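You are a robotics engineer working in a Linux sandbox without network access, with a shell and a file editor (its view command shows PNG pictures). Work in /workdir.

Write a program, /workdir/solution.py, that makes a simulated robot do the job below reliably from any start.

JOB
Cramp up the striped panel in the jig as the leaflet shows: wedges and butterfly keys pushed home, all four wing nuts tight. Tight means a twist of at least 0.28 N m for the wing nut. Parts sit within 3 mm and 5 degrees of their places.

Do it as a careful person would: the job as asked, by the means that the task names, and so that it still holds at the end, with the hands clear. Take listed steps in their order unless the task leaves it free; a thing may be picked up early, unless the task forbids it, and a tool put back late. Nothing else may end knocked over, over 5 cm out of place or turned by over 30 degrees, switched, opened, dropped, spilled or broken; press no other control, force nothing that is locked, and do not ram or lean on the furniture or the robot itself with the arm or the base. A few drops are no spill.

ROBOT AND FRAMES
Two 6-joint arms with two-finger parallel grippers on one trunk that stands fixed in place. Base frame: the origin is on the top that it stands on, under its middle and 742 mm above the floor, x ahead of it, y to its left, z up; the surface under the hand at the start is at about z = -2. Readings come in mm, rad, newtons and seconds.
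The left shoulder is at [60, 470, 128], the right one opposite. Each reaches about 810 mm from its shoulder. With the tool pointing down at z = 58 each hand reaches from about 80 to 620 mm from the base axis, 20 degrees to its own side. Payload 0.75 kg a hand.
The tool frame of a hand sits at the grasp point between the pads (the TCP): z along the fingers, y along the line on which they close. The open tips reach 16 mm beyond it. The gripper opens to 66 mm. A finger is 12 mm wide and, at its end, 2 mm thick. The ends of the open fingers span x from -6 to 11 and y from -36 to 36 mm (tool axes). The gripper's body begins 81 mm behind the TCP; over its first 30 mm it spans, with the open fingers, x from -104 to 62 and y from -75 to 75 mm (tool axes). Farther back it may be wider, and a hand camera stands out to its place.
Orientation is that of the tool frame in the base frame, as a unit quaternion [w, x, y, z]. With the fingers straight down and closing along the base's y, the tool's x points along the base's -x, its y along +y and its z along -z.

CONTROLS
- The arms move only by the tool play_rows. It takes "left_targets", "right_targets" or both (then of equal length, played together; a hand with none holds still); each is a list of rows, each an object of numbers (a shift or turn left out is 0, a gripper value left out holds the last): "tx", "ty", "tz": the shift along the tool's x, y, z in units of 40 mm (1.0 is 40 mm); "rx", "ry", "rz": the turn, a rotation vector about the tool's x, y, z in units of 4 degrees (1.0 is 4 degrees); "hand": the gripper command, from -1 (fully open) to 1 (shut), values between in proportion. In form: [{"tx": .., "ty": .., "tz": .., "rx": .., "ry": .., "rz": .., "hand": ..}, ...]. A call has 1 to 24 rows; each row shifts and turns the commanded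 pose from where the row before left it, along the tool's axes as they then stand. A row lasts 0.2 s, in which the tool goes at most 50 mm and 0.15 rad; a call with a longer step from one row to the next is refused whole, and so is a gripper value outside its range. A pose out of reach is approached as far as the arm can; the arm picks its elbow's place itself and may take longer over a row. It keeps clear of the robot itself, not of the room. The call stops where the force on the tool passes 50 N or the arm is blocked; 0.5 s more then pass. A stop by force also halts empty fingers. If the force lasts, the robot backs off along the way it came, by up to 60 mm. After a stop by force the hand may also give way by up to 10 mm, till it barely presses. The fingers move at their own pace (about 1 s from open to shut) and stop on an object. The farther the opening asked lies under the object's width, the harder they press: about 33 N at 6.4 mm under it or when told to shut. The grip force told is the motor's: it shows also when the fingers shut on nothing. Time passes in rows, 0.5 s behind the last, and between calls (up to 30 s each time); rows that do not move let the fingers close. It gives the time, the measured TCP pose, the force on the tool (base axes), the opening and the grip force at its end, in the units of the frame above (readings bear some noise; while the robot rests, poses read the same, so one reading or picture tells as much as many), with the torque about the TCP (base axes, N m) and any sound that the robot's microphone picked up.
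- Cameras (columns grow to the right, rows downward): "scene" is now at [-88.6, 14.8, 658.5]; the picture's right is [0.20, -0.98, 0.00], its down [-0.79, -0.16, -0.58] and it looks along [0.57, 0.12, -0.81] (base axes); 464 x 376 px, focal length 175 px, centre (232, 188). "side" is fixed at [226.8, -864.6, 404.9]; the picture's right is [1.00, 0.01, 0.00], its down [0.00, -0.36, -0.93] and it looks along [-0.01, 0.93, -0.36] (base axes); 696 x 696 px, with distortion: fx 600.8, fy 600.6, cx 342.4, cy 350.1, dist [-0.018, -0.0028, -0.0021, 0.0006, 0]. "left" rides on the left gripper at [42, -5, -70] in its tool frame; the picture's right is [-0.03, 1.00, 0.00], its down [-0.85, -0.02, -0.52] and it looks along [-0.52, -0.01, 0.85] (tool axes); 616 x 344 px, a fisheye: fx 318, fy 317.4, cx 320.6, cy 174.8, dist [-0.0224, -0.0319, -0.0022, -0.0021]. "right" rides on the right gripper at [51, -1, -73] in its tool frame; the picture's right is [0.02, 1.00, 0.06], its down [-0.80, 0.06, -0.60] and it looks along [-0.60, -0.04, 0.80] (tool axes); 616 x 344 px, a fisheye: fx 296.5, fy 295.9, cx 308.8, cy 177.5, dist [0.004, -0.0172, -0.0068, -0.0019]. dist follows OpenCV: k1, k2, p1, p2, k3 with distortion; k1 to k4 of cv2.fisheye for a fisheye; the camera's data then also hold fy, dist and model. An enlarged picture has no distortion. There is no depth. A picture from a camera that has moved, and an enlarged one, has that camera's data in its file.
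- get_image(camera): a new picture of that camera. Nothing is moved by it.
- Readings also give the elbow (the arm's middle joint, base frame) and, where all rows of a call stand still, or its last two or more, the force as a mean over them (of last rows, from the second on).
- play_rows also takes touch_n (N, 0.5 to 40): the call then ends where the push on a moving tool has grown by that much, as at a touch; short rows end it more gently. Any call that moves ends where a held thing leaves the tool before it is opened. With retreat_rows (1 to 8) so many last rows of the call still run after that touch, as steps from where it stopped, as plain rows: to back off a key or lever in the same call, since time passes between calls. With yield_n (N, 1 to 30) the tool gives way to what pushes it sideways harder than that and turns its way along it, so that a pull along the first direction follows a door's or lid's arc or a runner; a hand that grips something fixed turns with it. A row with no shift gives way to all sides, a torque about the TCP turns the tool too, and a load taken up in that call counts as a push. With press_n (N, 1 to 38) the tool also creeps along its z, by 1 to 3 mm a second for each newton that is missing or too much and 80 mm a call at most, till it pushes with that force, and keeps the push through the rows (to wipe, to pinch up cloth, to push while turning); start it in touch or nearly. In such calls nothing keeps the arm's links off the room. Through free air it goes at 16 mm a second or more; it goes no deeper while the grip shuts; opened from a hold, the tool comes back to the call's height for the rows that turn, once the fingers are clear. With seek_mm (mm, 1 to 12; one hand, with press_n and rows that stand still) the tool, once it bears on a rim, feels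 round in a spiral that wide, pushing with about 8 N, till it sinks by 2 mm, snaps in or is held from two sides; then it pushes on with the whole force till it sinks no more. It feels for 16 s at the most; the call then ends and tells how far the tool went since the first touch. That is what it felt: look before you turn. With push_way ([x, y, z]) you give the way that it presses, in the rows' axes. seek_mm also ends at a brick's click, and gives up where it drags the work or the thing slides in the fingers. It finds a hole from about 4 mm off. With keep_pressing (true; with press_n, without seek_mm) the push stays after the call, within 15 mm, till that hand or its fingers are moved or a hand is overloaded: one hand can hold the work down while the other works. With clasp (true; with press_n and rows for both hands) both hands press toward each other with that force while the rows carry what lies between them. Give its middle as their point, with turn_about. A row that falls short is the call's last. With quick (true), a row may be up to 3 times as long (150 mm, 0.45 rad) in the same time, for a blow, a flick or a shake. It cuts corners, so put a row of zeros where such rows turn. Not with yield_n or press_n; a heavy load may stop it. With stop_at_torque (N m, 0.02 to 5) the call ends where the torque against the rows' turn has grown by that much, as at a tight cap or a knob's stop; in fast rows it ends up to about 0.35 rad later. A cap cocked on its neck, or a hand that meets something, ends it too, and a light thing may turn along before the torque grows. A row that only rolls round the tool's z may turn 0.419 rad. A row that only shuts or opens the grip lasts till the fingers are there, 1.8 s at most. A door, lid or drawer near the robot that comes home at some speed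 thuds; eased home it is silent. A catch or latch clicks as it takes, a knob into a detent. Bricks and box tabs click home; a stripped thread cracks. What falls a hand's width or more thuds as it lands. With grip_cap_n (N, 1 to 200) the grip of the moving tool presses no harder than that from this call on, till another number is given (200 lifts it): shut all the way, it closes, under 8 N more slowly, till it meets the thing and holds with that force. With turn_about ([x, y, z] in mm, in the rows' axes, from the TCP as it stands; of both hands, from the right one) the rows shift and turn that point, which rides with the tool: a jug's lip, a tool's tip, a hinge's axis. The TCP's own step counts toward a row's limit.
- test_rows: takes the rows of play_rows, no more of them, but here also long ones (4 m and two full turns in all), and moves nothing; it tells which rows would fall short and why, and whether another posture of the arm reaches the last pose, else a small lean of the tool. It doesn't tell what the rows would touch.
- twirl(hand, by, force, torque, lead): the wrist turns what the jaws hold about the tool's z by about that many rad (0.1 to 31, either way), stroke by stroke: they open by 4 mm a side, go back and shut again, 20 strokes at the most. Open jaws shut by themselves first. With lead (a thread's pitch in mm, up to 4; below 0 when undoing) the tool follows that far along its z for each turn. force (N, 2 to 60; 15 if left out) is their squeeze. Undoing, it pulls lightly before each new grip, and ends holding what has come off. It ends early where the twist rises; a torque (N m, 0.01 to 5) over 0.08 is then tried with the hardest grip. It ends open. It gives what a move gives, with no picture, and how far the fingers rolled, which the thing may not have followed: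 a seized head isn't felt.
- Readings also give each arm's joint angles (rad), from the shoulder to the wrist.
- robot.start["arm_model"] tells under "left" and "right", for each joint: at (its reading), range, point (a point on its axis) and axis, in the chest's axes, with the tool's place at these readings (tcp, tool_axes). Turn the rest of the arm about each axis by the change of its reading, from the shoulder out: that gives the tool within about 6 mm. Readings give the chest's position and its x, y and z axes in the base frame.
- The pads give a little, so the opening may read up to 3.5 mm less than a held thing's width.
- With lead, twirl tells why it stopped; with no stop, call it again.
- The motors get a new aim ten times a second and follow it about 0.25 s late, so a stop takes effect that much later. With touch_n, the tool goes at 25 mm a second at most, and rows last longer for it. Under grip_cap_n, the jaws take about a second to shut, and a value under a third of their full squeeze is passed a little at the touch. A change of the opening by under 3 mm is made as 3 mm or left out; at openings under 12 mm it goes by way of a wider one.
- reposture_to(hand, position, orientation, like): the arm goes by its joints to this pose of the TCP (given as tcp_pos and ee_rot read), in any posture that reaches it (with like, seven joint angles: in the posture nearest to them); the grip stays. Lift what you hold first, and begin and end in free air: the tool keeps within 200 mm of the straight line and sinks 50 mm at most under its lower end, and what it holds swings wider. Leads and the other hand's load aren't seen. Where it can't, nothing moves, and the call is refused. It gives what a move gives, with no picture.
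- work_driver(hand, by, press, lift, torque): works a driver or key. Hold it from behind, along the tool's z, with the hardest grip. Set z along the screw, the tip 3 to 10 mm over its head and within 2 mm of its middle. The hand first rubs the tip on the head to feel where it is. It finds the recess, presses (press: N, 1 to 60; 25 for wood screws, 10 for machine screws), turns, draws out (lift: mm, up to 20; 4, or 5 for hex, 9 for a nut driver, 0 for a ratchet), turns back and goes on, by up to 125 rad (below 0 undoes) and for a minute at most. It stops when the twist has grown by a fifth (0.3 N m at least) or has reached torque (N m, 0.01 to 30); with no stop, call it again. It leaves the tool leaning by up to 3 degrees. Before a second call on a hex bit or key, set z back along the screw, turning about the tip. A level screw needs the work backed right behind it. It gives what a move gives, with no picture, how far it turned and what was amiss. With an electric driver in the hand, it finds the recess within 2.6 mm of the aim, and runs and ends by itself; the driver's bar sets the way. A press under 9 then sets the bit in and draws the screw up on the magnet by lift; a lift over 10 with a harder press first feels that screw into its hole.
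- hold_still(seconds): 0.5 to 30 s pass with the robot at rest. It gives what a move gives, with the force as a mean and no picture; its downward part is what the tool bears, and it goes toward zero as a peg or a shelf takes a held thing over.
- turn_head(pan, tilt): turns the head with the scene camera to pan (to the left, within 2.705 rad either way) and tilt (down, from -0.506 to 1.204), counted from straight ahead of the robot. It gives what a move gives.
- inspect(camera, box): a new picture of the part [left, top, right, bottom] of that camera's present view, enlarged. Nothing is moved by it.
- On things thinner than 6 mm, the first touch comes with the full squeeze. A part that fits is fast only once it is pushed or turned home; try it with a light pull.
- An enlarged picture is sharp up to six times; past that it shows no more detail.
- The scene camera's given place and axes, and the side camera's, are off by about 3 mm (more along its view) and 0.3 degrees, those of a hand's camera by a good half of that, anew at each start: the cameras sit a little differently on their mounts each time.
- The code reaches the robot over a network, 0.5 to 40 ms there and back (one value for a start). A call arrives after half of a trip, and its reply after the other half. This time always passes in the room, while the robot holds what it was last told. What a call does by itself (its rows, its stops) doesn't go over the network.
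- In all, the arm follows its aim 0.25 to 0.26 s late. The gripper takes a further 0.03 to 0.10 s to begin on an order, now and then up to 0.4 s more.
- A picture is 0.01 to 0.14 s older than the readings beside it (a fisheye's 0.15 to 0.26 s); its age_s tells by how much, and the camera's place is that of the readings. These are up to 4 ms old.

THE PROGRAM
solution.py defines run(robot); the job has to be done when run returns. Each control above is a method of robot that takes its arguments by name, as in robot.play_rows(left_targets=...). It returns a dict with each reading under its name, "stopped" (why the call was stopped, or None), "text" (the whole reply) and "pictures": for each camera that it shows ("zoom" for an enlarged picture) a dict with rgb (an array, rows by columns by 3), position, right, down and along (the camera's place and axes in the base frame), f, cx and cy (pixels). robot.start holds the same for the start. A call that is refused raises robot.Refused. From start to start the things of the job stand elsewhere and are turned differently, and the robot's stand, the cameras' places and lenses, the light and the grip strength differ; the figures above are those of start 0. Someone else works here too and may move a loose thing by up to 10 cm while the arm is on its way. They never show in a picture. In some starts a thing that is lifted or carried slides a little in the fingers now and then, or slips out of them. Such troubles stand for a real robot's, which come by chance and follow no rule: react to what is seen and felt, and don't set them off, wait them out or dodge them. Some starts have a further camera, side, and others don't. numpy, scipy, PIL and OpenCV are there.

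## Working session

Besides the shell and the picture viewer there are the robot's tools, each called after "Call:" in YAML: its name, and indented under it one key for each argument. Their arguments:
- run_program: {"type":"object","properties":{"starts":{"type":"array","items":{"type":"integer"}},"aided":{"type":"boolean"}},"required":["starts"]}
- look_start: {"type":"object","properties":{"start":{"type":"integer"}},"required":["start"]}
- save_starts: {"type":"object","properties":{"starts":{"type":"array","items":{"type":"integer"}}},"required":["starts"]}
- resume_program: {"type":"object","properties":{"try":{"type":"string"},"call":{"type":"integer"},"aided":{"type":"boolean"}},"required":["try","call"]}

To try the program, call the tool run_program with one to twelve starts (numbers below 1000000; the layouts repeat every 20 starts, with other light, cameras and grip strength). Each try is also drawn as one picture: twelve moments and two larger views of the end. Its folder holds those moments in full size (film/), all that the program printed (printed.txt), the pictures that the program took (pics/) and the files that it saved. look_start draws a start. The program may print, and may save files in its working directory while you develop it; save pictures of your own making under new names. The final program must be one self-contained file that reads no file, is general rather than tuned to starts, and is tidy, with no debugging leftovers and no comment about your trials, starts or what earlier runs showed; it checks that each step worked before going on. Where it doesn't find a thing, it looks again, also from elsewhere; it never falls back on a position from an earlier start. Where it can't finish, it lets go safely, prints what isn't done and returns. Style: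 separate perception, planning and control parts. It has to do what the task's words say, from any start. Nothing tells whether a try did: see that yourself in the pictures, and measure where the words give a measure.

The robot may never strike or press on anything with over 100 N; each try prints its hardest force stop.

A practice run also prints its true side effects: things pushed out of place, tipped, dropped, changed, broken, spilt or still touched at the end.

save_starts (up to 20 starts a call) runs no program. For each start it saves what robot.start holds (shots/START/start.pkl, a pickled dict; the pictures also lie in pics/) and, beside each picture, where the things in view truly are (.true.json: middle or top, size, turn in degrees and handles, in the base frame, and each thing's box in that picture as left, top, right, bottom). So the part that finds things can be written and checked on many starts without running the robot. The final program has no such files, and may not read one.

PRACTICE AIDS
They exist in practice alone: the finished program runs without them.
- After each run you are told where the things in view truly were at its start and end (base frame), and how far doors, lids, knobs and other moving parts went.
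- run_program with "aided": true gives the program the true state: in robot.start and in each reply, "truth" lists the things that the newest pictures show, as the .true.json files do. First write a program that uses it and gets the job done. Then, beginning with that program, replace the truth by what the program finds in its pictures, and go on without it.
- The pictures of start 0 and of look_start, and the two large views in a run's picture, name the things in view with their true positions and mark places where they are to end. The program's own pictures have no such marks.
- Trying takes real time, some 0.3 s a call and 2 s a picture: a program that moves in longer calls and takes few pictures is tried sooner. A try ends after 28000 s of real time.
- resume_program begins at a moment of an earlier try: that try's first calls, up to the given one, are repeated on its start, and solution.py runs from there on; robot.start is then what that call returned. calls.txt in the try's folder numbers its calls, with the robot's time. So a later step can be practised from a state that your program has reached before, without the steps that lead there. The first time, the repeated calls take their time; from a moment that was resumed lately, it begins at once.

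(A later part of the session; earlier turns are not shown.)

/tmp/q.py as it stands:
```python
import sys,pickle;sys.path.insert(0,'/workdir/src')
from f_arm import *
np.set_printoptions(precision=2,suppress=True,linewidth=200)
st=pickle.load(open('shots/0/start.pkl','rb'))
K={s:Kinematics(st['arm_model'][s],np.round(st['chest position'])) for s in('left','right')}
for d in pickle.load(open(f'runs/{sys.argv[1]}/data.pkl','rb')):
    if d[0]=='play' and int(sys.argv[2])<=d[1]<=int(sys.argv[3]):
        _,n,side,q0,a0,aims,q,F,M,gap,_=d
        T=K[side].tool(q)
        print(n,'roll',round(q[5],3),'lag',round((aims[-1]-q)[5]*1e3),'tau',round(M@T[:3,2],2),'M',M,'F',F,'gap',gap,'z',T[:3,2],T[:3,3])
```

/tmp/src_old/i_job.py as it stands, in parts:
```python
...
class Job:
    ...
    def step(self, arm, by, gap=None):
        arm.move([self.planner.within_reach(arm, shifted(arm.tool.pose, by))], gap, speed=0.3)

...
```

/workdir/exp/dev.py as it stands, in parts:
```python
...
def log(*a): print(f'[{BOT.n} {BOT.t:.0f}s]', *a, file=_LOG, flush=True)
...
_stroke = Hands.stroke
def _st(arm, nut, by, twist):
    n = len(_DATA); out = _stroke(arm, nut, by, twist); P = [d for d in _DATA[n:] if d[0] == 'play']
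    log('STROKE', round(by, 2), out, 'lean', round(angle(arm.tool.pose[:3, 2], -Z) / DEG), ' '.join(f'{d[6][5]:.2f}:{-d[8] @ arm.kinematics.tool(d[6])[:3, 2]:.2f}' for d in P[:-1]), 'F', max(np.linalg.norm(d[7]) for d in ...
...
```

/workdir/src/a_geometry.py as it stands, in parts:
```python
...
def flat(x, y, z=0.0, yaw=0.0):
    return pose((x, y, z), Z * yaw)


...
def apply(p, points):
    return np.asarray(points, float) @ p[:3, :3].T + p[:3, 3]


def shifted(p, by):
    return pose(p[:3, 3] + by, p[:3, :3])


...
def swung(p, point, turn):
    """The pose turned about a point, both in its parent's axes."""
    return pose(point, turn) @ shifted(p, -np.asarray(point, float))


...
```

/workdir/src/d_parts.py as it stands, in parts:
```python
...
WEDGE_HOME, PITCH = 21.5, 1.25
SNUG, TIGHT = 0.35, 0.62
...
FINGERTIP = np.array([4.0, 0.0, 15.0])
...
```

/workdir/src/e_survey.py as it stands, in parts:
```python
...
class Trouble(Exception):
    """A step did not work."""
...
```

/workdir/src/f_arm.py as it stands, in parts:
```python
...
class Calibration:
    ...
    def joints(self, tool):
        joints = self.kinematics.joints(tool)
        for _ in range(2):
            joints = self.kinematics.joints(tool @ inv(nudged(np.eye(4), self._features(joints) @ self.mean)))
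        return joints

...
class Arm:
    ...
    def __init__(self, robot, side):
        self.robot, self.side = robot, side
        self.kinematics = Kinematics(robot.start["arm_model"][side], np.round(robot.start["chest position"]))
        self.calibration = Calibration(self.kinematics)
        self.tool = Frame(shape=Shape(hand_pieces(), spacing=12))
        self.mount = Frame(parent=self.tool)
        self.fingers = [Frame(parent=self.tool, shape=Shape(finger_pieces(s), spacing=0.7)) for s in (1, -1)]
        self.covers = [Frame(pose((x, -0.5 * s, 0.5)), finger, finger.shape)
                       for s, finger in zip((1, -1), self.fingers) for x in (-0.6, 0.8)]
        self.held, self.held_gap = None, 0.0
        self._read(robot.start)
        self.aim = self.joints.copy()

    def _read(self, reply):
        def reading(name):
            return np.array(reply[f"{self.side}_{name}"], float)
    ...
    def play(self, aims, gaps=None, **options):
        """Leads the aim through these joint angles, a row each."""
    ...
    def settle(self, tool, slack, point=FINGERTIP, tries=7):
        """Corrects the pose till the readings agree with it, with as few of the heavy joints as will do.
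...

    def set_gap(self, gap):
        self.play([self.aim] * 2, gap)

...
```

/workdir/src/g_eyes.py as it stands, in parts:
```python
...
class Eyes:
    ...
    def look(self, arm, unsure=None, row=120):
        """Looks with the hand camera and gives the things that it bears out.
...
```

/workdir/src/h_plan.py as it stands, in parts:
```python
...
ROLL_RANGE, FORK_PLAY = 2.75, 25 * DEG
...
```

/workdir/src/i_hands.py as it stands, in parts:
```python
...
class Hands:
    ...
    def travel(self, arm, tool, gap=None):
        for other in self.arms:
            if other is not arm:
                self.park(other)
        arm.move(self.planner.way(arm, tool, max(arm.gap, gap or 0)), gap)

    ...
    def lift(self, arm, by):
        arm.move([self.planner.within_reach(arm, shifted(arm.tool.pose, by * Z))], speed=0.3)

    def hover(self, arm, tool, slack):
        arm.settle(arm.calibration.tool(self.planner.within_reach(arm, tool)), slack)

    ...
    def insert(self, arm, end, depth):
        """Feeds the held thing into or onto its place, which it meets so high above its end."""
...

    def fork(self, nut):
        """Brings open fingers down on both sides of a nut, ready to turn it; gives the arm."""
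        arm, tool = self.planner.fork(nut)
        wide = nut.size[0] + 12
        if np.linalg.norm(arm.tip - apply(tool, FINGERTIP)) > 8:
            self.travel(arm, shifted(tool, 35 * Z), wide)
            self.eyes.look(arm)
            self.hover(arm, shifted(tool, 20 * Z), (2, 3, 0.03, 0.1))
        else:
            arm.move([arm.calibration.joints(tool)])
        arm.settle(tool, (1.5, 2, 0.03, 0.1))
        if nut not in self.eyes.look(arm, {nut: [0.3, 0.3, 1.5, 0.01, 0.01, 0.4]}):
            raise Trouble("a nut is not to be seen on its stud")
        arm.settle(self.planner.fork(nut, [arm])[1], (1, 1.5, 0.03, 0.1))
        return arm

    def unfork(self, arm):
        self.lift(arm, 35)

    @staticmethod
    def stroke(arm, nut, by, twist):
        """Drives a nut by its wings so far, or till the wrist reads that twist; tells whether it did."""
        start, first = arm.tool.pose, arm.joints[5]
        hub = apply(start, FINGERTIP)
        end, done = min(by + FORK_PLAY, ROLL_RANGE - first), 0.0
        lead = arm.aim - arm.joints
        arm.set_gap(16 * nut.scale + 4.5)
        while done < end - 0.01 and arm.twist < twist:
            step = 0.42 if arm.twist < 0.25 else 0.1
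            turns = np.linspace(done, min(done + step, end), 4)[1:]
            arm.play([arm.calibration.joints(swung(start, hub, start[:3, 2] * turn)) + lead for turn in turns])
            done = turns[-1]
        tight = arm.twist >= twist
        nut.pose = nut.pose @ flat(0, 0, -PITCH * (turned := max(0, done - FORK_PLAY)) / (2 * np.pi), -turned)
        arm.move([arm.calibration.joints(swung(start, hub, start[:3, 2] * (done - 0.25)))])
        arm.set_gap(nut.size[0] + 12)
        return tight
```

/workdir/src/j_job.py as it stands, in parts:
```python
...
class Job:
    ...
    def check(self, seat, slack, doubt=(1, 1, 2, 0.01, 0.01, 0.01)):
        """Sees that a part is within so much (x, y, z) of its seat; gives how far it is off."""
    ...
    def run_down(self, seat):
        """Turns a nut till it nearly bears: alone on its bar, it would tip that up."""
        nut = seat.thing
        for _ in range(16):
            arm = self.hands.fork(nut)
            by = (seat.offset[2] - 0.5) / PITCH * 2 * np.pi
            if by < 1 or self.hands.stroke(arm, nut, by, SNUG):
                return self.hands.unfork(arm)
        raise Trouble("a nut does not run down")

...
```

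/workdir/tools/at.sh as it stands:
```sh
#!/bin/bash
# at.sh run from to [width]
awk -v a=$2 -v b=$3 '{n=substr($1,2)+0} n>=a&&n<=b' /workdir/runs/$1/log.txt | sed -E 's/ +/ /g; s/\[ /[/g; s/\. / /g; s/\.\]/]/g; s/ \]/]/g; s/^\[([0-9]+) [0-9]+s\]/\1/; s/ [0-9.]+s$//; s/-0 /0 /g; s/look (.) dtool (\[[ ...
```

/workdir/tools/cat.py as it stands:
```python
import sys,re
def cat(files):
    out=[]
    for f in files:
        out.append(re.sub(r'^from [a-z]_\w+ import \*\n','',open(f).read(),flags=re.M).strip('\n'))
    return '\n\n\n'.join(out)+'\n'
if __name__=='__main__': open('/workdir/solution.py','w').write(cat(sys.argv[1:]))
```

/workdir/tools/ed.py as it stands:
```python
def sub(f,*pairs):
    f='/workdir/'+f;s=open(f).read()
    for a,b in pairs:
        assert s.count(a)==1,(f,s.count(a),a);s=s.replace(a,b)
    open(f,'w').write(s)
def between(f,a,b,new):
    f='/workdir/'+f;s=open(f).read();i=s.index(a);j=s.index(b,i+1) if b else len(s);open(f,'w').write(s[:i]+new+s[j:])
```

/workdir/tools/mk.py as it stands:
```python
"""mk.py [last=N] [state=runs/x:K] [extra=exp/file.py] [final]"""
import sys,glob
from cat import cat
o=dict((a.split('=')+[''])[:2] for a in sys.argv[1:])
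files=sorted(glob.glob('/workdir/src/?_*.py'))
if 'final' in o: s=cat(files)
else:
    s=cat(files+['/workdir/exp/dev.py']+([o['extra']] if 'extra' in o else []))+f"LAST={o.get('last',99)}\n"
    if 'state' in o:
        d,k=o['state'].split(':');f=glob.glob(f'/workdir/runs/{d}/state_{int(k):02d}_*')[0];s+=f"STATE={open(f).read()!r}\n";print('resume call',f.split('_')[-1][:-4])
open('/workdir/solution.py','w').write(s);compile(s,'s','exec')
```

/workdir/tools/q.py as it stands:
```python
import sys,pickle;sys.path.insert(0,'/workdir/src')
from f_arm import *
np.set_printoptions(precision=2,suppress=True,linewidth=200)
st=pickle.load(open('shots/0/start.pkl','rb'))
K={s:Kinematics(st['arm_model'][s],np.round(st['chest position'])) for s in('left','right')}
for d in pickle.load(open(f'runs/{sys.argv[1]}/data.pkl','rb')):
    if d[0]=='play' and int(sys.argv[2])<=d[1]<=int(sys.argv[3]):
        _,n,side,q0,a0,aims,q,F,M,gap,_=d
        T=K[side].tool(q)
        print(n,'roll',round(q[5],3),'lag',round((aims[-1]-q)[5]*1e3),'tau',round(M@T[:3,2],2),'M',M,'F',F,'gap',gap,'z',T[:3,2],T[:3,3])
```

Call:
resume_program:
  try: "023_start15"
  call: 699

```text
start 15: the program ran to its end; ended at 1458 s after 307 calls; force stops 0; side effects: press nut is still touched; picture: runs/024_start15/film.png
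truly, at the start (base frame, mm): dark stave middle [169.0, 216.0, 10.0], turned -58.0 degrees; light stave middle [335.0, 251.0, 10.0], turned -86.0 degrees; dark stave middle [451.0, 234.0, 10.0], turned -104.0 degrees; butterfly key middle [503.0, 25.0, 12.0], turned -89.0 degrees; butterfly key middle [505.0, 138.0, 12.0], turned -149.0 degrees; butterfly key middle [608.0, 205.0, 12.0], turned -81.0 degrees; butterfly key middle [578.0, 321.0, 12.0], turned -91.0 degrees; clamping bar middle [369.0, -310.0, 12.0], turned -1.0 degrees; clamping bar middle [386.0, -405.0, 12.0], turned -9.0 degrees; red wedge middle [477.0, -507.0, 48.0], turned 84.0 degrees; red wedge middle [470.0, -576.0, 48.0], turned 84.0 degrees; thick washer middle [358.0, -495.0, 21.0], turned -87.0 degrees; thick washer middle [350.0, -564.0, 21.0], turned -102.0 degrees; thick washer middle [418.0, -500.0, 21.0], turned 65.0 degrees; thick washer middle [410.0, -569.0, 21.0], turned 76.0 degrees; wing nut middle [252.0, -484.0, 21.0], turned -6.0 degrees
truly, at the end (base frame, mm): dark stave middle [379.0, -113.0, 44.0], turned 84.0 degrees; light stave middle [326.0, -108.0, 44.0], turned -96.0 degrees; dark stave middle [273.0, -103.0, 44.0], turned -96.0 degrees; butterfly key middle [306.0, -39.0, 58.0], turned -96.0 degrees; butterfly key middle [346.0, -177.0, 57.0], turned -96.0 degrees; butterfly key middle [297.0, -128.0, 57.0], turned -96.0 degrees; butterfly key middle [354.0, -88.0, 57.0], turned -96.0 degrees; clamping bar middle [314.0, -224.0, 67.0], turned -6.0 degrees; clamping bar middle [338.0, 6.0, 67.0], turned -6.0 degrees; red wedge middle [235.0, -150.0, 57.0], turned 84.0 degrees; red wedge middle [245.0, -51.0, 57.0], turned 84.0 degrees; thick washer middle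 [422.0, -233.0, 82.0], turned 95.0 degrees; thick washer middle [206.0, -212.0, 82.0], turned 46.0 degrees; thick washer middle [445.0, -5.0, 82.0], turned 124.0 degrees; thick washer middle [228.0, 17.0, 82.0], turned -72.0 degrees; wing nut middle [445.0, -5.0, 98.0], turned 132.0 degrees
TROUBLE 895 run_down the right arm was stopped: stopped in row 3 (right hand): the held thing left the tool; the commanded pose is now the me
TROUBLE 942 run_down the right arm was stopped: stopped in row 3 (right hand): the held thing left the tool; the commanded pose is now the me
TROUBLE 974 run_down the right arm was stopped: stopped in row 3 (right hand): the held thing left the tool; the commanded pose is now the me
TROUBLE 1006 run_down the right arm was stopped: stopped in row 3 (right hand): the held thing left the tool; the commanded pose is now the me
FAIL 1006 Trouble('the right arm was stopped: stopped in row 3 (right hand): the held thing left the tool; the commanded pose is now the measured one')
```

```bash
cd /workdir && tools/at.sh 024_start15 712 730 150 | grep -v " way " | sed -E 's/^([0-9]+) r \[[^]]*\]/\1/'; grep -E "STEP|CHECK" runs/024_start15/log.txt | cut -c1-100; tools/at.sh 024_start15 815 900 190 | grep -v " way " | sed -E 's/^([0-9]+) r \[[^]]*\]/\1/'; python tools/q.py 024_start15 884 895
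```

```text
714 settle 4 True [-0.1 0 -0.7] [-0.1 0.1 0.1] bend 0.73
715 jig 0.68/187 held 0.84/133 [-0.2 -0.4 0.2 0 0.2 0.1] injig [106.5 112.2 93.3 -0.5 0.1 135]
721 settle 6 True [0.3 -0.2 -0.7] [-0.4 0.1 -0.3] bend 0.73
722 bear [0 0 -4] off [0.2 0.5 2.3] [0 0.1 0.4] F [-6.6 -9 4.7] gap 38.5
723 bear [0 0 -4] off [0.3 0.2 1.9] [-0.1 0.2 0.1] F [-9.7 -16.5 -0.1] gap 38.5
724 bear [0 0 4] off [1.3 1.5 9.7] [0.7 0.6 0.3] F [5.9 8.2 -1] gap 38.5
725 jig 0.70/451 held 0.88/135 [0.1 1.1 0.1 4.1 -0.4 -0.1] injig [106.9 113.9 103.8 3.8 1.7 94.2]
[699 0s] STEP 22 start_nut [('nut', array([106., 112.]))] real 841
[755 1138s] CHECK nut [-0.2 -0.1  8.2] 0.0
[755 1138s] STEP 23 start_nut [('nut', array([-106.,  112.]))] real 923
[783 1180s] CHECK nut [ 0.1 -0.1  8.2] 0.1
[783 1180s] STEP 24 start_nut [('nut', array([ 106., -112.]))] real 963
[809 1222s] CHECK nut [-0.1  0.1  8. ] 0.1
[809 1222s] STEP 25 start_nut [('nut', array([-106., -112.]))] real 1000
[828 1252s] CHECK nut [0.1 0.  8. ] 0.1
[828 1252s] STEP 26 run_down [('nut', array([106., 112.]))] real 1029
    log('STEP', k, step.__name__, [(a.kind, (difference(JOB.scene.jig.pose, a.pose)[:2] / JOB.scene.
815 gap 0 -> 38.2 32.5 N
817 jig 0.00/0 held 0.83/144 [0.2 -0.2 0 0.1 -0.3 -0.4] injig [7.1 -382.7 37.4 0.3 0 83.8]
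819 jig 0.73/459 held 0.85/141 [0.1 0.4 0.4 0 0 0] injig [-105.5 -113.3 113.8 -0.1 0.2 164.9]
820 settle 1 True [0 0.1 1.2] [0.3 -0.1 0.1] bend 1.89
821 jig 0.72/463 held 0.84/141 [0 -0.2 0 0 0 -0] injig [-105.9 -112 94.9 -0.5 -0.1 165]
821 settle 0 True [0.1 0 1] [0.3 -0.1 0] bend 1.89
822 bear [0 0 -4] off [-0.2 -0.1 1.1] [-0.1 0 -0] F [-3.6 0.1 8.7] gap 38.2
823 bear [0 0 -4] off [0.2 0.6 0.2] [0 -0.1 -0.2] F [0.2 0.6 6.9] gap 38.2
824 bear [0 0 4] off [0.2 -0.1 -3] [0.1 0 0.1] F [-2.8 -5.1 -19.7] gap 38.2
825 bear [0 0 -1] off [0.1 0 0] [0 0 -0.3] F [-2.3 -2.1 0.4] gap 38.2
826 gap 45.2 -> 45.0 0.0 N
828 jig 0.72/532 nut 0.87/121 [0 -0.1 -0.1 0 -0.1 0.4] injig [-105.9 -112 90.2 0.1 0 125.7]
828 CHECK nut [0.1 0 8] 0.1
828 STEP 26 run_down [('nut', array([106., 112]))] real 1029
830 jig 0.80/320
831 settle 1 True [0.5 0.9 -1.2] [0 -0.3 0.1] bend 0.61
832 settle 1 True [-0.3 -0.5 -0.1] [0.1 0.1 -0.2] bend 0.67
833 jig 0.81/324 nut 0.88/120 [0.1 -0.1 -0.1 -0.2 0.2 -0.1] injig [105.9 112 90.3 -0.3 0 94.6]
833 settle 0 True [0 -0.6 0.4] [0.1 0.2 -0.4] bend 0.67
834 gap 21.0 -> 21.2 0.0 N
844 gap 52.3 -> 52.2 0.0 N
844 STROKE 38.15 False lean 18 -0.27:-0.05 0.13:0.12 0.55:0.16 0.97:0.15 1.39:0.13 1.81:0.15 2.23:0.14 2.65:0.17 2.74:0.20 2.50:-0.09 F 22.0 gap 21.2
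846 settle 0 True [-0.5 0.8 1.4] [0.2 -0.1 -0.3] bend 0.68
847 jig 0.62/328 nut 0.86/125 [-0.1 0 -0.1 -0.1 0.1 -1.1] injig [105.9 112.1 89.7 -0.1 -0.1 -54.6]
854 settle 7 False [-1.4 0.1 -0] [-0.3 0.2 0.5] bend 0.68
855 gap 21.0 -> 21.2 0.0 N
866 gap 52.3 -> 52.2 0.0 N
866 STROKE 34.91 False lean 18 -0.79:0.04 -0.38:0.16 0.03:0.14 0.45:0.12 0.87:0.13 1.28:0.24 1.71:0.17 2.13:0.18 2.55:0.19 2.74:0.19 2.49:-0.08 F 20.0 gap 21.2
868 settle 0 True [0 -1.2 -1.3] [0.1 0.5 0.2] bend 0.68
869 jig 0.66/343 nut 0.85/129 [0.1 0 -0.2 0 0 -1.3] injig [105.9 112.1 89 -0.1 0.1 126.3]
869 settle 0 True [0.4 -0.7 -0.2] [0 0.6 -1.1] bend 0.68
870 gap 21.0 -> 21.2 0.0 N
883 gap 52.3 -> 51.8 0.2 N
883 STROKE 31.03 False lean 17 -0.83:-0.14 -0.43:0.18 -0.01:0.06 0.41:0.11 0.82:0.20 1.24:0.20 1.66:0.22 2.08:0.18 2.50:0.28 2.60:0.26 2.71:0.18 2.73:0.25 2.49:-0.12 F 18.0 gap 20.5
885 settle 0 True [-0.7 -0.3 -0.6] [-0.4 0.4 -0.3] bend 0.67
886 jig 0.63/333 nut 0.84/137 [0 0.1 0 0 0 2.7] injig [105.9 112.2 88.3 -0.1 -0.1 -51.2]
886 settle 0 True [-0.6 0.1 0] [-0.5 0.5 2.3] bend 0.67
887 gap 21.0 -> 20.9 0.1 N
895 TEXT ['stopped in row 3 (right hand): the held thing left the tool; the commanded pose is now the measured one'] stopped in row 3 (right hand): the held thing left the tool; the commande
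895 TROUBLE the right arm was stopped: stopped in row 3 (right hand): the held thing left the tool; the commanded pose is now the measured one
885 roll -0.817 lag -1 tau 0.05 M [ 0.05 -0.11 -0.06] F [-12.5 -16.4  -3.4] gap 51.8 z [ 0.28  0.19 -0.94] [440.25   5.45 114.25]
887 roll -0.818 lag -4 tau 0.09 M [-0.02 -0.03 -0.11] F [-10.3 -13.7  -3.5] gap 20.9 z [ 0.28  0.19 -0.94] [440.16   5.53 114.25]
888 roll -0.41 lag 8 tau -0.19 M [ 0.03 -0.08  0.2 ] F [ -7.7 -11.4  -0.8] gap 21.2 z [ 0.28  0.19 -0.94] [441.05   6.46 114.94]
889 roll 0.011 lag 4 tau -0.14 M [-0.12 -0.07  0.1 ] F [ -8.1 -11.4  -2.1] gap 20.9 z [ 0.29  0.19 -0.94] [442.17   6.63 116.38]
890 roll 0.429 lag 4 tau -0.17 M [-0.29  0.07  0.11] F [6.5 8.5 4.9] gap 21.2 z [ 0.29  0.19 -0.94] [444.73   5.67 116.46]
891 roll 0.846 lag 4 tau -0.16 M [ 0.04 -0.11  0.16] F [8.  7.5 6.1] gap 21.6 z [ 0.29  0.19 -0.94] [446.16   3.53 115.77]
892 roll 1.263 lag 6 tau -0.18 M [-0.23  0.1   0.14] F [ 9.1 11.5  8. ] gap 22.0 z [ 0.28  0.18 -0.94] [446.69   0.98 115.17]
893 roll 1.684 lag 5 tau -0.19 M [ 0.   -0.17  0.17] F [ 1.4 -0.2  7.8] gap 22.0 z [ 0.28  0.18 -0.94] [445.54  -1.06 115.05]
894 roll 2.104 lag 6 tau -0.2 M [-0.3   0.13  0.15] F [ 5.8  6.4 10.2] gap 21.6 z [ 0.28  0.18 -0.94] [443.62  -1.98 115.83]
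895 roll 2.522 lag 10 tau 0.03 M [-0.11 -0.12 -0.09] F [-1.8 -1.4  1.1] gap 21.6 z [ 0.28  0.18 -0.94] [441.79  -2.12 117.44]
```

```bash
cd /workdir && python - <<'EOF'
import sys;sys.path.insert(0,'tools')
from ed import *
sub('src/f_arm.py',("""    def set_gap(self, gap):""",'''    def spin(self, start, turns, lead):
        """Rolls the tool about the line between its fingertips, from one turn of a pose to another."""
        turns = np.linspace(*turns, 3 + int(np.ptp(turns) / 0.3))[1:]
        tools = [swung(start, apply(start, FINGERTIP), start[:3, 2] * turn) for turn in turns]
        self.play([self.calibration.joints(tool) + lead for tool in tools], quick=True)

    def set_gap(self, gap):'''),
("""                self.aim = self.joints.copy()
                raise Trouble(""","""                self.aim = self.joints.copy()
                if "left the tool" in reply["stopped"] and not self.held:
                    return
                raise Trouble("""))
between('src/i_hands.py',"    def fork(self, nut):",None,'''    def fork(self, nut):
        """Brings open fingers down on both sides of a nut, ready to turn it; gives the arm."""
        arm, tool = self.planner.fork(nut)
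        if np.linalg.norm(arm.tip - apply(tool, FINGERTIP)) > 8:
            self.travel(arm, shifted(tool, 35 * Z), nut.size[0] + 12)
            self.eyes.look(arm)
            self.hover(arm, shifted(tool, 20 * Z), (2, 3, 0.03, 0.1))
        else:
            arm.spin(tool, (arm.joints[5] - arm.calibration.joints(tool)[5], 0), 0)
        arm.settle(tool, (2, 2, 0.03, 0.1))
        if nut not in self.eyes.look(arm, {nut: [0.3, 0.3, 1.5, 0.01, 0.01, 0.4]}):
            raise Trouble("a nut is not to be seen on its stud")
        arm.settle(self.planner.fork(nut, [arm])[1], (1.5, 1.5, 0.03, 0.1), tries=3)
        return arm

    def unfork(self, arm):
        self.lift(arm, 35)

    @staticmethod
    def stroke(arm, nut, by, twist, free=0.0):
        """Drives a nut by its wings so far, or till the wrist reads that twist; tells whether it did.

        free is how far the nut is sure to run without bearing.
        """
        start, lead = arm.tool.pose, arm.aim - arm.joints
        end, done = min(by + FORK_PLAY, ROLL_RANGE - arm.joints[5]), 0.0
        arm.set_gap(16 * nut.scale + 4.5)
        while done < end - 0.01 and arm.twist < twist:
            before, done = done, min(end, max(free, done + (0.3 if arm.twist < 0.25 else 0.1)))
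            arm.spin(start, (before, done), lead)
        tight = arm.twist >= twist
        turn = max(0.0, done - FORK_PLAY)
        nut.pose = nut.pose @ flat(0, 0, -PITCH * turn / (2 * np.pi), -turn)
        arm.spin(start, (done, done - 0.25), 0)
        arm.set_gap(nut.size[0] + 12)
        return tight
''')
sub('src/j_job.py',("self.hands.stroke(arm, nut, by, SNUG)","self.hands.stroke(arm, nut, by, SNUG, by - 4)"))
sub('exp/dev.py',("def _st(arm, nut, by, twist):","def _st(arm, nut, by, *a):"),("_stroke(arm, nut, by, twist)","_stroke(arm, nut, by, *a)"),
 ("log('STEP', k, step.__name__, [(a.kind,","log('ST' + 'EP', k, step.__name__, [(a.kind,"))
EOF
python tools/mk.py state=024_start15:26
```

```text
resume call 828
```

Call:
resume_program:
  try: "024_start15"
  call: 828

```text
start 15: the program ran to its end; ended at 2234 s after 659 calls; force stops 0; side effects: none; picture: runs/025_start15/film.png
truly, at the start (base frame, mm): dark stave middle [169.0, 216.0, 10.0], turned -58.0 degrees; light stave middle [335.0, 251.0, 10.0], turned -86.0 degrees; dark stave middle [451.0, 234.0, 10.0], turned -104.0 degrees; butterfly key middle [503.0, 25.0, 12.0], turned -89.0 degrees; butterfly key middle [505.0, 138.0, 12.0], turned -149.0 degrees; butterfly key middle [608.0, 205.0, 12.0], turned -81.0 degrees; butterfly key middle [578.0, 321.0, 12.0], turned -91.0 degrees; clamping bar middle [369.0, -310.0, 12.0], turned -1.0 degrees; clamping bar middle [386.0, -405.0, 12.0], turned -9.0 degrees; red wedge middle [477.0, -507.0, 48.0], turned 84.0 degrees; red wedge middle [470.0, -576.0, 48.0], turned 84.0 degrees; thick washer middle [358.0, -495.0, 21.0], turned -87.0 degrees; thick washer middle [350.0, -564.0, 21.0], turned -102.0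 degrees; thick washer middle [418.0, -500.0, 21.0], turned 65.0 degrees; thick washer middle [410.0, -569.0, 21.0], turned 76.0 degrees; wing nut middle [252.0, -484.0, 21.0], turned -6.0 degrees
truly, at the end (base frame, mm): dark stave middle [379.0, -113.0, 44.0], turned 84.0 degrees; light stave middle [326.0, -108.0, 44.0], turned -96.0 degrees; dark stave middle [273.0, -103.0, 44.0], turned -96.0 degrees; butterfly key middle [306.0, -39.0, 58.0], turned -96.0 degrees; butterfly key middle [346.0, -177.0, 57.0], turned -96.0 degrees; butterfly key middle [297.0, -128.0, 57.0], turned -96.0 degrees; butterfly key middle [354.0, -88.0, 57.0], turned -96.0 degrees; clamping bar middle [314.0, -224.0, 67.0], turned -6.0 degrees; clamping bar middle [338.0, 6.0, 67.0], turned -6.0 degrees; red wedge middle [235.0, -150.0, 57.0], turned 84.0 degrees; red wedge middle [245.0, -51.0, 57.0], turned 84.0 degrees; thick washer middle [422.0, -234.0, 82.0], turned 95.0 degrees; thick washer middle [206.0, -213.0, 81.0], turned 45.0 degrees; thick washer middle [445.0, -6.0, 82.0], turned 124.0 degrees; thick washer middle [228.0, 17.0, 81.0], turned -72.0 degrees; wing nut middle [445.0, -5.0, 96.0], turned 97.0 degrees
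DONE 1487 1052
```

```bash
cd /workdir && grep -E "STEP|CHECK|STROKE|TEXT" runs/025_start15/log.txt | sed -E 's/^\[([0-9]+) [0-9]+s\]/\1/; s/STROKE //; s/False lean//; s/array//; s/; the commanded.*//' | cut -c1-200
```

```text
828 STEP 26 run_down [('nut', ([106., 112.]))] real 156
839 37.59  19 -0.27:-0.07 2.74:0.20 2.50:-0.06 F 16.0 gap 21.2
852 34.42  18 -0.92:0.04 2.73:0.22 2.49:-0.07 F 14.0 gap 21.2
860 31.39  18 -0.83:0.08 2.72:0.24 2.51:-0.04 F 18.0 gap 21.6
869 27.7  18 -0.83:-0.08 2.72:0.13 2.49:-0.17 F 9.0 gap 20.9
880 24.29  19 -0.60:0.10 2.74:0.24 2.50:-0.08 F 19.0 gap 21.2
892 21.39  19 -0.85:-0.06 2.72:0.19 2.50:-0.13 F 15.0 gap 21.2
900 18.1  18 -0.90:0.03 2.72:0.18 2.49:-0.09 F 15.0 gap 21.2
909 14.51  19 -0.85:0.02 2.73:0.20 2.50:-0.11 F 19.0 gap 21.2
919 11.77  18 -0.79:0.10 2.73:0.13 2.50:-0.08 F 12.0 gap 20.9
930 8.08  18 -0.69:0.05 2.74:0.15 2.50:-0.09 F 11.0 gap 21.2
946 TEXT ['stopped in row 2 (right hand): the held thing left the tool
950 4.65  18 -0.78:0.06 -0.13:0.15 0.16:0.10 0.46:0.12 0.76:0.12 1.06:0.10 1.35:0.22 1.66:0.16 1.96:0.19 2.26:0.01 2.56:0.21 2.74:0.20 2.50:-0.08 F 17.0 gap 21.6
963 TEXT ['stopped in row 2 (right hand): the held thing left the tool
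964 1.57  18 -0.85:0.07 -0.56:0.12 -0.27:0.16 0.03:0.13 0.33:0.19 0.63:0.11 0.93:0.13 1.13:0.19 0.93:0.06 F 19.0 gap 21.6
972 STEP 27 run_down [('nut', ([-106.,  112.]))] real 323
983 38.16  0 -0.87:0.11 2.75:0.11 2.50:-0.14 F 9.0 gap 20.9
991 34.53  0 -0.66:0.03 2.74:0.14 2.50:-0.14 F 10.0 gap 20.9
998 31.44  1 -0.79:-0.13 2.73:0.17 2.50:-0.11 F 8.0 gap 20.9
1008 27.97  0 -0.81:0.11 2.75:0.14 2.50:-0.09 F 12.0 gap 20.9
1015 24.58  1 -0.82:-0.11 2.73:0.19 2.50:-0.12 F 9.0 gap 20.9
1024 21.18  0 -0.76:0.03 2.73:0.16 2.50:-0.10 F 7.0 gap 20.9
1031 18.4  1 -0.83:-0.13 2.72:0.15 2.50:-0.10 F 12.0 gap 20.9
1039 14.68  1 -0.80:0.10 2.73:0.13 2.50:-0.10 F 11.0 gap 20.9
1047 11.53  1 -0.72:0.09 2.74:0.17 2.50:-0.15 F 10.0 gap 20.9
1054 8.15  1 -0.81:-0.15 2.73:0.15 2.51:-0.15 F 12.0 gap 20.9
1069 5.14  1 -0.74:-0.10 0.37:0.17 0.67:0.16 0.97:0.15 1.27:0.15 1.57:0.18 1.87:0.16 2.17:0.16 2.47:0.13 2.73:0.13 2.49:-0.14 F 11.0 gap 20.9
1086 1.55  1 -0.69:0.09 -0.40:0.15 -0.10:0.20 0.20:0.12 0.50:0.15 0.80:0.16 1.10:0.14 1.28:0.14 1.03:-0.10 F 9.0 gap 20.9
1091 STEP 28 run_down [('nut', ([ 106., -112.]))] real 461
1103 38.33  0 -2.67:-0.11 2.74:0.07 2.51:-0.09 F 12.0 gap 21.2
1109 34.01  1 -0.81:-0.06 2.72:0.11 2.50:-0.03 F 12.0 gap 20.9
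1115 30.12  0 -0.87:0.08 2.72:0.16 2.50:-0.13 F 10.0 gap 20.9
1122 25.83  1 -0.79:0.03 2.73:0.10 2.50:-0.12 F 13.0 gap 20.9
1128 23.34  0 -0.81:-0.09 2.72:0.11 2.50:-0.08 F 12.0 gap 20.9
1135 19.11  0 -0.79:-0.06 2.72:0.09 2.50:-0.08 F 9.0 gap 20.9
1141 16.35  0 -0.85:-0.08 2.72:0.13 2.50:-0.08 F 9.0 gap 20.9
1149 12.65  1 -0.82:-0.08 2.72:0.11 2.50:-0.08 F 10.0 gap 20.9
1156 10.43  0 -0.80:0.08 2.74:0.15 2.50:-0.06 F 11.0 gap 20.9
1164 7.04  0 -0.79:-0.08 2.23:0.10 2.53:0.17 2.73:0.16 2.50:-0.06 F 11.0 gap 20.9
1181 3.78  0 -0.87:-0.11 -0.58:0.11 -0.28:0.12 0.01:0.17 0.32:0.12 0.61:0.16 0.91:0.14 1.21:0.13 1.51:0.14 1.81:0.16 2.11:0.13 2.41:0.21 2.71:0.15 2.50:-0.12 F 11.0 gap 20.9
1184 STEP 29 run_down [('nut', ([-106., -112.]))] real 581
1193 36.62  0 -0.61:0.03 2.73:0.11 2.49:-0.10 F 7.0 gap 20.9
1200 34.48  1 -0.86:-0.04 2.72:0.09 2.49:-0.06 F 7.0 gap 20.9
1208 30.69  0 -0.79:0.07 2.73:0.18 2.50:-0.10 F 7.0 gap 20.9
1214 27.63  0 -0.79:-0.11 2.71:0.09 2.50:-0.11 F 9.0 gap 21.2
1220 23.83  0 -0.84:-0.13 2.73:0.12 2.50:-0.15 F 8.0 gap 20.9
1226 20.58  0 -0.84:-0.14 2.72:0.14 2.51:-0.12 F 6.0 gap 20.9
1232 17.38  0 -0.79:-0.09 2.72:0.25 2.50:-0.09 F 8.0 gap 20.9
1238 14.25  0 -0.82:-0.09 2.72:0.17 2.51:-0.12 F 5.0 gap 20.9
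1244 10.42  0 -0.78:-0.14 2.72:0.19 2.51:-0.12 F 5.0 gap 20.9
1251 7.28  0 -0.79:-0.09 2.47:0.22 2.72:0.24 2.51:-0.15 F 6.0 gap 20.9
1269 4.03  0 -0.76:0.05 -0.47:0.14 -0.18:0.21 0.12:0.15 0.42:0.08 0.71:0.13 1.01:0.12 1.31:0.15 1.61:0.18 1.91:0.25 2.01:0.14 2.31:0.23 2.61:0.21 2.72:0.21 2.51:-0.11 F 7.0 gap 20.9
1280 1.26  0 -0.77:-0.10 -0.48:0.07 -0.19:0.23 0.11:0.16 0.41:0.12 0.71:0.12 0.90:0.15 0.70:-0.10 F 9.0 gap 20.9
1286 STEP 30 tighten [('nut', ([-106., -112.]))] real 700
1313 6.28  0 -2.66:-0.11 -2.37:0.13 -2.07:0.19 -1.77:0.17 -1.46:0.17 -1.16:0.13 -0.87:0.16 -0.56:0.13 -0.28:0.11 0.02:0.14 0.32:0.13 0.62:0.18 0.92:0.14 1.22:0.21 1.52:0.14 1.81:0.18 2.11:0.22 2.41:0.
1323 6.28 True lean 0 -0.85:-0.09 -0.57:0.14 -0.28:0.51 -0.18:0.62 -0.09:0.72 -0.29:-0.12 F 6.0 gap 21.6
1325 CHECK nut [ 0.1  0.1 -0.7] 0.3
1325 STEP 31 tighten [('nut', ([ 106., -112.]))] real 753
1355 6.28  0 -0.77:0.07 -0.48:0.10 -0.19:0.24 0.11:0.25 0.20:0.25 0.50:0.28 0.60:0.24 0.90:0.25 1.00:0.29 1.10:0.28 1.20:0.30 1.30:0.31 1.40:0.27 1.50:0.18 1.80:0.27 1.90:0.23 2.20:0.35 2.30:0.31 2.40
1365 TEXT ['stopped in row 2 (right hand): the held thing left the tool
1366 6.28 True lean 1 -0.86:-0.14 -0.57:0.08 -0.28:0.43 -0.18:0.42 -0.12:1.48 -0.30:-0.02 F 5.0 gap 21.6
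1368 CHECK nut [ 0.   0.1 -0.2] 0.3
1368 STEP 32 tighten [('nut', ([-106.,  112.]))] real 849
1398 6.28  0 -2.28:0.00 -1.99:0.10 -1.69:0.18 -1.38:0.08 -1.09:0.16 -0.79:0.18 -0.49:0.15 -0.19:0.17 0.10:0.18 0.40:0.13 0.71:0.13 1.00:0.13 1.30:0.14 1.60:0.15 1.90:0.18 2.20:0.19 2.50:0.32 2.59:0.44
1407 TEXT ['stopped in row 2 (left hand): the held thing left the tool
1408 6.28 True lean 1 -0.87:-0.12 -0.58:0.11 -0.30:0.73 -0.50:0.08 F 13.0 gap 21.6
1410 CHECK nut [ 0.1 -0.2 -0.7] 0.2
1410 STEP 33 tighten [('nut', ([106., 112.]))] real 910
1432 TEXT ['stopped in row 2 (right hand): the held thing left the tool
1433 6.28 True lean 15 -2.43:0.12 -2.13:0.12 -1.84:0.24 -1.54:0.21 -1.24:0.17 -0.94:0.26 -0.84:0.22 -0.54:0.30 -0.44:0.27 -0.34:0.36 -0.25:0.43 -0.15:0.46 -0.05:0.62 0.05:0.67 -0.18:-0.01 F 22.0 gap 2
1435 CHECK nut [-0.1  0.   0.3] 0.1
1435 STEP 34 tighten [('nut', ([-106.,  112.]))] real 974
1445 TEXT ['stopped in row 2 (left hand): the held thing left the tool
1446 6.28 True lean 0 -0.74:0.02 -0.45:0.11 -0.19:1.25 -0.40:0.12 F 7.0 gap 22.0
1448 CHECK nut [ 0.  -0.2 -0.7] 0.2
1448 STEP 35 tighten [('nut', ([ 106., -112.]))] real 994
1458 TEXT ['stopped in row 2 (right hand): the held thing left the tool
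1459 6.28 True lean 0 -0.59:-0.07 -0.31:0.10 -0.11:3.03 -0.24:0.04 F 7.0 gap 23.0
1461 CHECK nut [ 0.1  0.1 -0.4] 0.4
1461 STEP 36 tighten [('nut', ([-106., -112.]))] real 1015
1470 TEXT ['stopped in row 2 (right hand): the held thing left the tool
1471 6.28 True lean 0 -0.54:0.08 -0.25:0.08 0.00:1.38 -0.19:-0.08 F 3.0 gap 22.7
1473 CHECK nut [ 0.1  0.2 -0.6] 0.3
1473 STEP 37 push_home [('key', ([26., 22.]))] real 1033
1475 CHECK key [-0.2  0.1  0.2] 0.5
1475 STEP 38 push_home [('key', ([ 26., -65.]))] real 1036
1477 CHECK key [ 0.3 -0.1  0.3] 0.2
1477 STEP 39 push_home [('key', ([-26., -22.]))] real 1039
1479 CHECK key [-0.1  0.   0.5] 0.4
1479 STEP 40 push_home [('key', ([-26.,  65.]))] real 1041
1481 CHECK key [0.2 0.3 0.9] 0.5
1481 STEP 41 push_home [('wedge', ([-81.,  48.]))] real 1044
1483 CHECK wedge [ 0.  -0.  -0.3] 0.2
1483 STEP 42 push_home [('wedge', ([-81., -48.]))] real 1046
1485 CHECK wedge [-0.  -0.3 -0.5] 0.4
1485 STEP 43 EXTRA [] real 1049
```

```bash
cd /workdir && grep -E "^\[(1313|1355|1398|1433) .*STROKE" runs/025_start15/log.txt | sed -E 's/^\[([0-9]+) [0-9]+s\]/\1/; s/STROKE //' | rev | cut -c1-230 | rev; grep -c "" runs/025_start15/log.txt; grep TEXT runs/025_start15/log.txt | grep -v "left the tool" | head; python tools/q.py 025_start15 1362 1366;  python tools/q.py 025_start15 1455 1459; python -c "
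import cv2
im=cv2.imread('runs/025_start15/film.png');print(im.shape);h=im.shape[0];cv2.imwrite('view/a.png',im[int(h*.55):])"
```

```text
458
1362 roll -0.284 lag 16 tau -0.43 M [-0.21  0.1   0.41] F [-0.8 -2.1  0. ] gap 21.2 z [ 0.09 -0.06 -0.99] [ 425.75 -226.82  106.99]
1363 roll -0.182 lag 13 tau -0.42 M [0.07 0.18 0.42] F [0.9 0.1 0.6] gap 21.2 z [ 0.09 -0.06 -0.99] [ 426.1  -226.92  106.95]
1364 roll -0.116 lag 47 tau -1.48 M [0.12 0.06 1.5 ] F [-2.1 -4.5  0.1] gap 21.6 z [ 0.09 -0.06 -0.99] [ 426.32 -226.78  107.07]
1365 roll -0.3 lag -12 tau 0.02 M [-0.12  0.03 -0.03] F [1.  1.2 0. ] gap 20.9 z [ 0.08 -0.06 -0.99] [ 424.8  -227.12  106.94]
1366 roll -0.3 lag 0 tau -0.03 M [ 0.11 -0.01  0.04] F [-2.9 -2.8 -0.7] gap 51.8 z [ 0.08 -0.07 -0.99] [ 424.32 -228.38  107.04]
1455 roll -0.59 lag -4 tau 0.07 M [-0.12  0.05 -0.08] F [0.9 1.  3.1] gap 21.2 z [ 0.08 -0.08 -0.99] [ 425.79 -227.83  104.24]
1456 roll -0.307 lag 12 tau -0.1 M [ 0.13 -0.06  0.11] F [-3.6 -2.7  0.5] gap 21.2 z [ 0.07 -0.08 -0.99] [ 425.65 -229.21  103.23]
1457 roll -0.106 lag 110 tau -3.03 M [0.5  0.23 3.07] F [-0.2 -6.   4.2] gap 23.0 z [ 0.08 -0.09 -0.99] [ 426.39 -229.91  103.75]
1458 roll -0.242 lag 1 tau -0.04 M [-0.11  0.04  0.03] F [2.2 2.  0.1] gap 20.2 z [ 0.08 -0.08 -0.99] [ 426.   -228.82  103.26]
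1459 roll -0.242 lag 0 tau 0.01 M [-0.09 -0.05 -0.01] F [-1.4 -0.4 -0.9] gap 51.8 z [ 0.08 -0.08 -0.99] [ 425.81 -228.62  103.26]
(1000, 1280, 3)bash: rev: command not found
bash: rev: command not found
```

View /workdir/view/a.png

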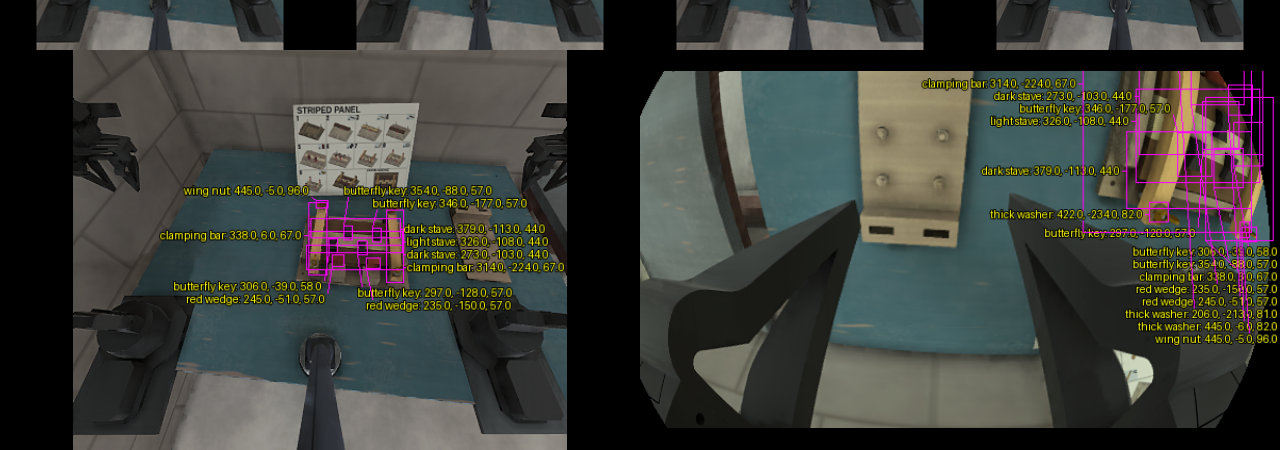

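```bash
cd /workdir && grep -E "^\[(1313|1355|1398|1433) .*STROKE" runs/025_start15/log.txt | python -c "
import sys
for l in sys.stdin: print(l[:6],l[-215:-1])"
```

```text
[1313   -2.07:0.19 -1.77:0.17 -1.46:0.17 -1.16:0.13 -0.87:0.16 -0.56:0.13 -0.28:0.11 0.02:0.14 0.32:0.13 0.62:0.18 0.92:0.14 1.22:0.21 1.52:0.14 1.81:0.18 2.11:0.22 2.41:0.22 2.71:0.35 2.73:0.28 2.49:-0.09 F 11.0 gap 21.2
[1355  20:0.25 0.50:0.28 0.60:0.24 0.90:0.25 1.00:0.29 1.10:0.28 1.20:0.30 1.30:0.31 1.40:0.27 1.50:0.18 1.80:0.27 1.90:0.23 2.20:0.35 2.30:0.31 2.40:0.29 2.50:0.29 2.60:0.37 2.70:0.36 2.73:0.33 2.49:-0.15 F 12.0 gap 21.2
[1398  0 -1.69:0.18 -1.38:0.08 -1.09:0.16 -0.79:0.18 -0.49:0.15 -0.19:0.17 0.10:0.18 0.40:0.13 0.71:0.13 1.00:0.13 1.30:0.14 1.60:0.15 1.90:0.18 2.20:0.19 2.50:0.32 2.59:0.44 2.69:0.47 2.72:0.49 2.50:-0.16 F 11.0 gap 20.9
[1433  3 2151s] STROKE 6.28 True lean 15 -2.43:0.12 -2.13:0.12 -1.84:0.24 -1.54:0.21 -1.24:0.17 -0.94:0.26 -0.84:0.22 -0.54:0.30 -0.44:0.27 -0.34:0.36 -0.25:0.43 -0.15:0.46 -0.05:0.62 0.05:0.67 -0.18:-0.01 F 22.0 gap 22.3
```

```bash
cd /workdir && cat > exp/ramp.py <<'EOF'
def EXTRA():
    H = JOB.hands
    for seat in (JOB.seats[5][2], JOB.seats[5][3], JOB.seats[5][0]):
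        nut = seat.thing; arm = H.fork(nut)
        far = seat is JOB.seats[5][0]
        start = arm.tool.pose; arm.set_gap(16 * nut.scale + 4.5); done = 0
        def go(step, n, limit):
            nonlocal done
            out = []
            for _ in range(n):
                if abs(arm.joints[5] + step) > 2.8: break
                arm.spin(start, (done, done + step), 0); done += step
                out.append(f'{arm.joints[5]:.2f}:{arm.twist:.2f}')
                if abs(arm.twist) > limit: break
            log('RAMP', step, ' '.join(out))
        go(0.3, 1, 1); go(0.1 if far else 0.03, 40, 1.3)
        if not far:
            go(-0.3, 2, 5); go(-0.05, 24, 5); go(-0.15, 6, 5); go(0.3, 4, 1); go(0.08, 30, 0.9)
        arm.spin(start, (done, done - .25), 0); arm.set_gap(52); H.unfork(arm)
        JOB.check(seat, (2, 2, 5), (0.5, 0.5, 2, 0.01, 0.01, 0.5))
EOF
python tools/mk.py state=025_start15:43 extra=exp/ramp.py
```

```text
resume call 1485
```

Call:
resume_program:
  try: "025_start15"
  call: 1485

```text
start 15: the program ran to its end; ended at 2425 s after 181 calls; force stops 0; side effects: none; picture: runs/026_start15/film.png
truly, at the start (base frame, mm): dark stave middle [169.0, 216.0, 10.0], turned -58.0 degrees; light stave middle [335.0, 251.0, 10.0], turned -86.0 degrees; dark stave middle [451.0, 234.0, 10.0], turned -104.0 degrees; butterfly key middle [503.0, 25.0, 12.0], turned -89.0 degrees; butterfly key middle [505.0, 138.0, 12.0], turned -149.0 degrees; butterfly key middle [608.0, 205.0, 12.0], turned -81.0 degrees; butterfly key middle [578.0, 321.0, 12.0], turned -91.0 degrees; clamping bar middle [369.0, -310.0, 12.0], turned -1.0 degrees; clamping bar middle [386.0, -405.0, 12.0], turned -9.0 degrees; red wedge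 middle [477.0, -507.0, 48.0], turned 84.0 degrees; red wedge middle [470.0, -576.0, 48.0], turned 84.0 degrees; thick washer middle [358.0, -495.0, 21.0], turned -87.0 degrees; thick washer middle [350.0, -564.0, 21.0], turned -102.0 degrees; thick washer middle [418.0, -500.0, 21.0], turned 65.0 degrees; thick washer middle [410.0, -569.0, 21.0], turned 76.0 degrees; wing nut middle [252.0, -484.0, 21.0], turned -6.0 degrees
truly, at the end (base frame, mm): dark stave middle [379.0, -113.0, 44.0], turned 84.0 degrees; light stave middle [326.0, -108.0, 44.0], turned -96.0 degrees; dark stave middle [273.0, -103.0, 44.0], turned -96.0 degrees; butterfly key middle [306.0, -39.0, 58.0], turned -96.0 degrees; butterfly key middle [346.0, -177.0, 57.0], turned -96.0 degrees; butterfly key middle [297.0, -128.0, 57.0], turned -96.0 degrees; butterfly key middle [354.0, -88.0, 57.0], turned -96.0 degrees; clamping bar middle [314.0, -224.0, 67.0], turned -6.0 degrees; clamping bar middle [338.0, 5.0, 67.0], turned -6.0 degrees; red wedge middle [235.0, -150.0, 57.0], turned 84.0 degrees; red wedge middle [245.0, -51.0, 57.0], turned 84.0 degrees; thick washer middle [422.0, -234.0, 82.0], turned 95.0 degrees; thick washer middle [206.0, -213.0, 81.0], turned 45.0 degrees; thick washer middle [445.0, -6.0, 82.0], turned 124.0 degrees; thick washer middle [228.0, 17.0, 81.0], turned -72.0 degrees; wing nut middle [445.0, -5.0, 95.0], turned -29.0 degrees
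DONE 1666 1036
```

```bash
cd /workdir && grep -E "RAMP|CHECK|TEXT" runs/026_start15/log.txt | sed -E 's/^\[([0-9]+) [0-9]+s\]/\1/; s/; the commanded.*//'
```

```text
1492 RAMP 0.3 -0.30:0.06
1500 RAMP 0.03 -0.27:0.13 -0.24:0.11 -0.20:0.14 -0.18:0.14 -0.15:0.26 -0.13:0.54 -0.11:1.12 -0.10:1.52
1501 TEXT ['stopped in row 3 (right hand): the held thing left the tool
1502 RAMP -0.3 -0.33:-0.19 -0.64:-0.06
1526 RAMP -0.05 -0.69:-0.17 -0.74:-0.06 -0.80:-0.08 -0.84:-0.16 -0.89:-0.08 -0.94:-0.13 -0.99:-0.10 -1.04:-0.05 -1.09:-0.14 -1.13:-0.10 -1.18:-0.09 -1.24:-0.11 -1.29:-0.04 -1.34:-0.10 -1.39:-0.06 -1.44:-0.14 -1.49:-0.07 -1.54:-0.11 -1.59:-0.16 -1.64:-0.06 -1.69:-0.13 -1.73:-0.40 -1.78:-0.36 -1.83:-0.32
1532 RAMP -0.15 -1.98:-0.40 -2.13:-0.36 -2.28:-0.35 -2.44:-0.27 -2.58:-0.31 -2.73:-0.32
1533 TEXT ['stopped in row 3 (right hand): the held thing left the tool
1536 RAMP 0.3 -2.51:-0.01 -2.16:0.11 -1.86:0.10 -1.56:0.13
1555 RAMP 0.08 -1.48:0.16 -1.39:0.08 -1.32:0.11 -1.23:0.09 -1.16:0.21 -1.08:0.33 -1.00:0.34 -0.93:0.33 -0.84:0.37 -0.77:0.36 -0.69:0.41 -0.61:0.40 -0.53:0.39 -0.46:0.41 -0.37:0.40 -0.29:0.42 -0.21:0.42 -0.14:0.47 -0.10:1.95
1556 TEXT ['stopped in row 2 (right hand): the held thing left the tool
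1559 CHECK nut [ 0.   0.2 -0.3] 0.4
1566 RAMP 0.3 -0.20:0.10
1573 RAMP 0.03 -0.17:0.14 -0.14:0.10 -0.11:0.10 -0.08:0.14 -0.05:0.27 -0.04:0.79 -0.03:1.41
1575 RAMP -0.3 -0.27:-0.13 -0.56:-0.10
1599 RAMP -0.05 -0.62:-0.11 -0.67:-0.10 -0.72:-0.06 -0.77:-0.09 -0.81:-0.11 -0.86:-0.16 -0.91:-0.13 -0.96:-0.12 -1.01:-0.14 -1.06:-0.13 -1.11:-0.09 -1.16:-0.15 -1.21:-0.08 -1.26:-0.15 -1.31:-0.11 -1.35:-0.17 -1.42:-0.05 -1.46:-0.12 -1.51:-0.10 -1.56:-0.08 -1.61:-0.29 -1.63:-0.99 -1.68:-1.29 -1.73:-1.11
1605 RAMP -0.15 -1.87:-1.13 -2.03:-1.01 -2.19:-0.77 -2.35:-0.58 -2.51:-0.46 -2.66:-0.31
1606 TEXT ['stopped in row 3 (right hand): the held thing left the tool
1609 RAMP 0.3 -2.44:0.11 -2.08:0.11 -1.78:0.06 -1.48:0.09
1622 RAMP 0.08 -1.40:0.14 -1.32:0.15 -1.24:0.12 -1.16:0.14 -1.08:0.17 -1.01:0.37 -0.93:0.38 -0.85:0.45 -0.77:0.48 -0.70:0.62 -0.62:0.63 -0.54:0.80 -0.48:0.96
1626 CHECK nut [-0.   0.3 -0.7] 0.3
1633 RAMP 0.3 -0.12:0.11
1658 RAMP 0.1 -0.02:0.24 0.07:0.27 0.17:0.27 0.27:0.26 0.37:0.34 0.47:0.28 0.57:0.31 0.67:0.35 0.77:0.30 0.87:0.34 0.97:0.35 1.07:0.33 1.17:0.32 1.26:0.42 1.36:0.45 1.46:0.40 1.56:0.48 1.66:0.52 1.76:0.45 1.86:0.46 1.96:0.50 2.06:0.53 2.16:0.58 2.24:1.24 2.27:3.49
1659 TEXT ['stopped in row 2 (right hand): the held thing left the tool
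1665 CHECK nut [-0.  -0.1 -0.6] 0.2
```

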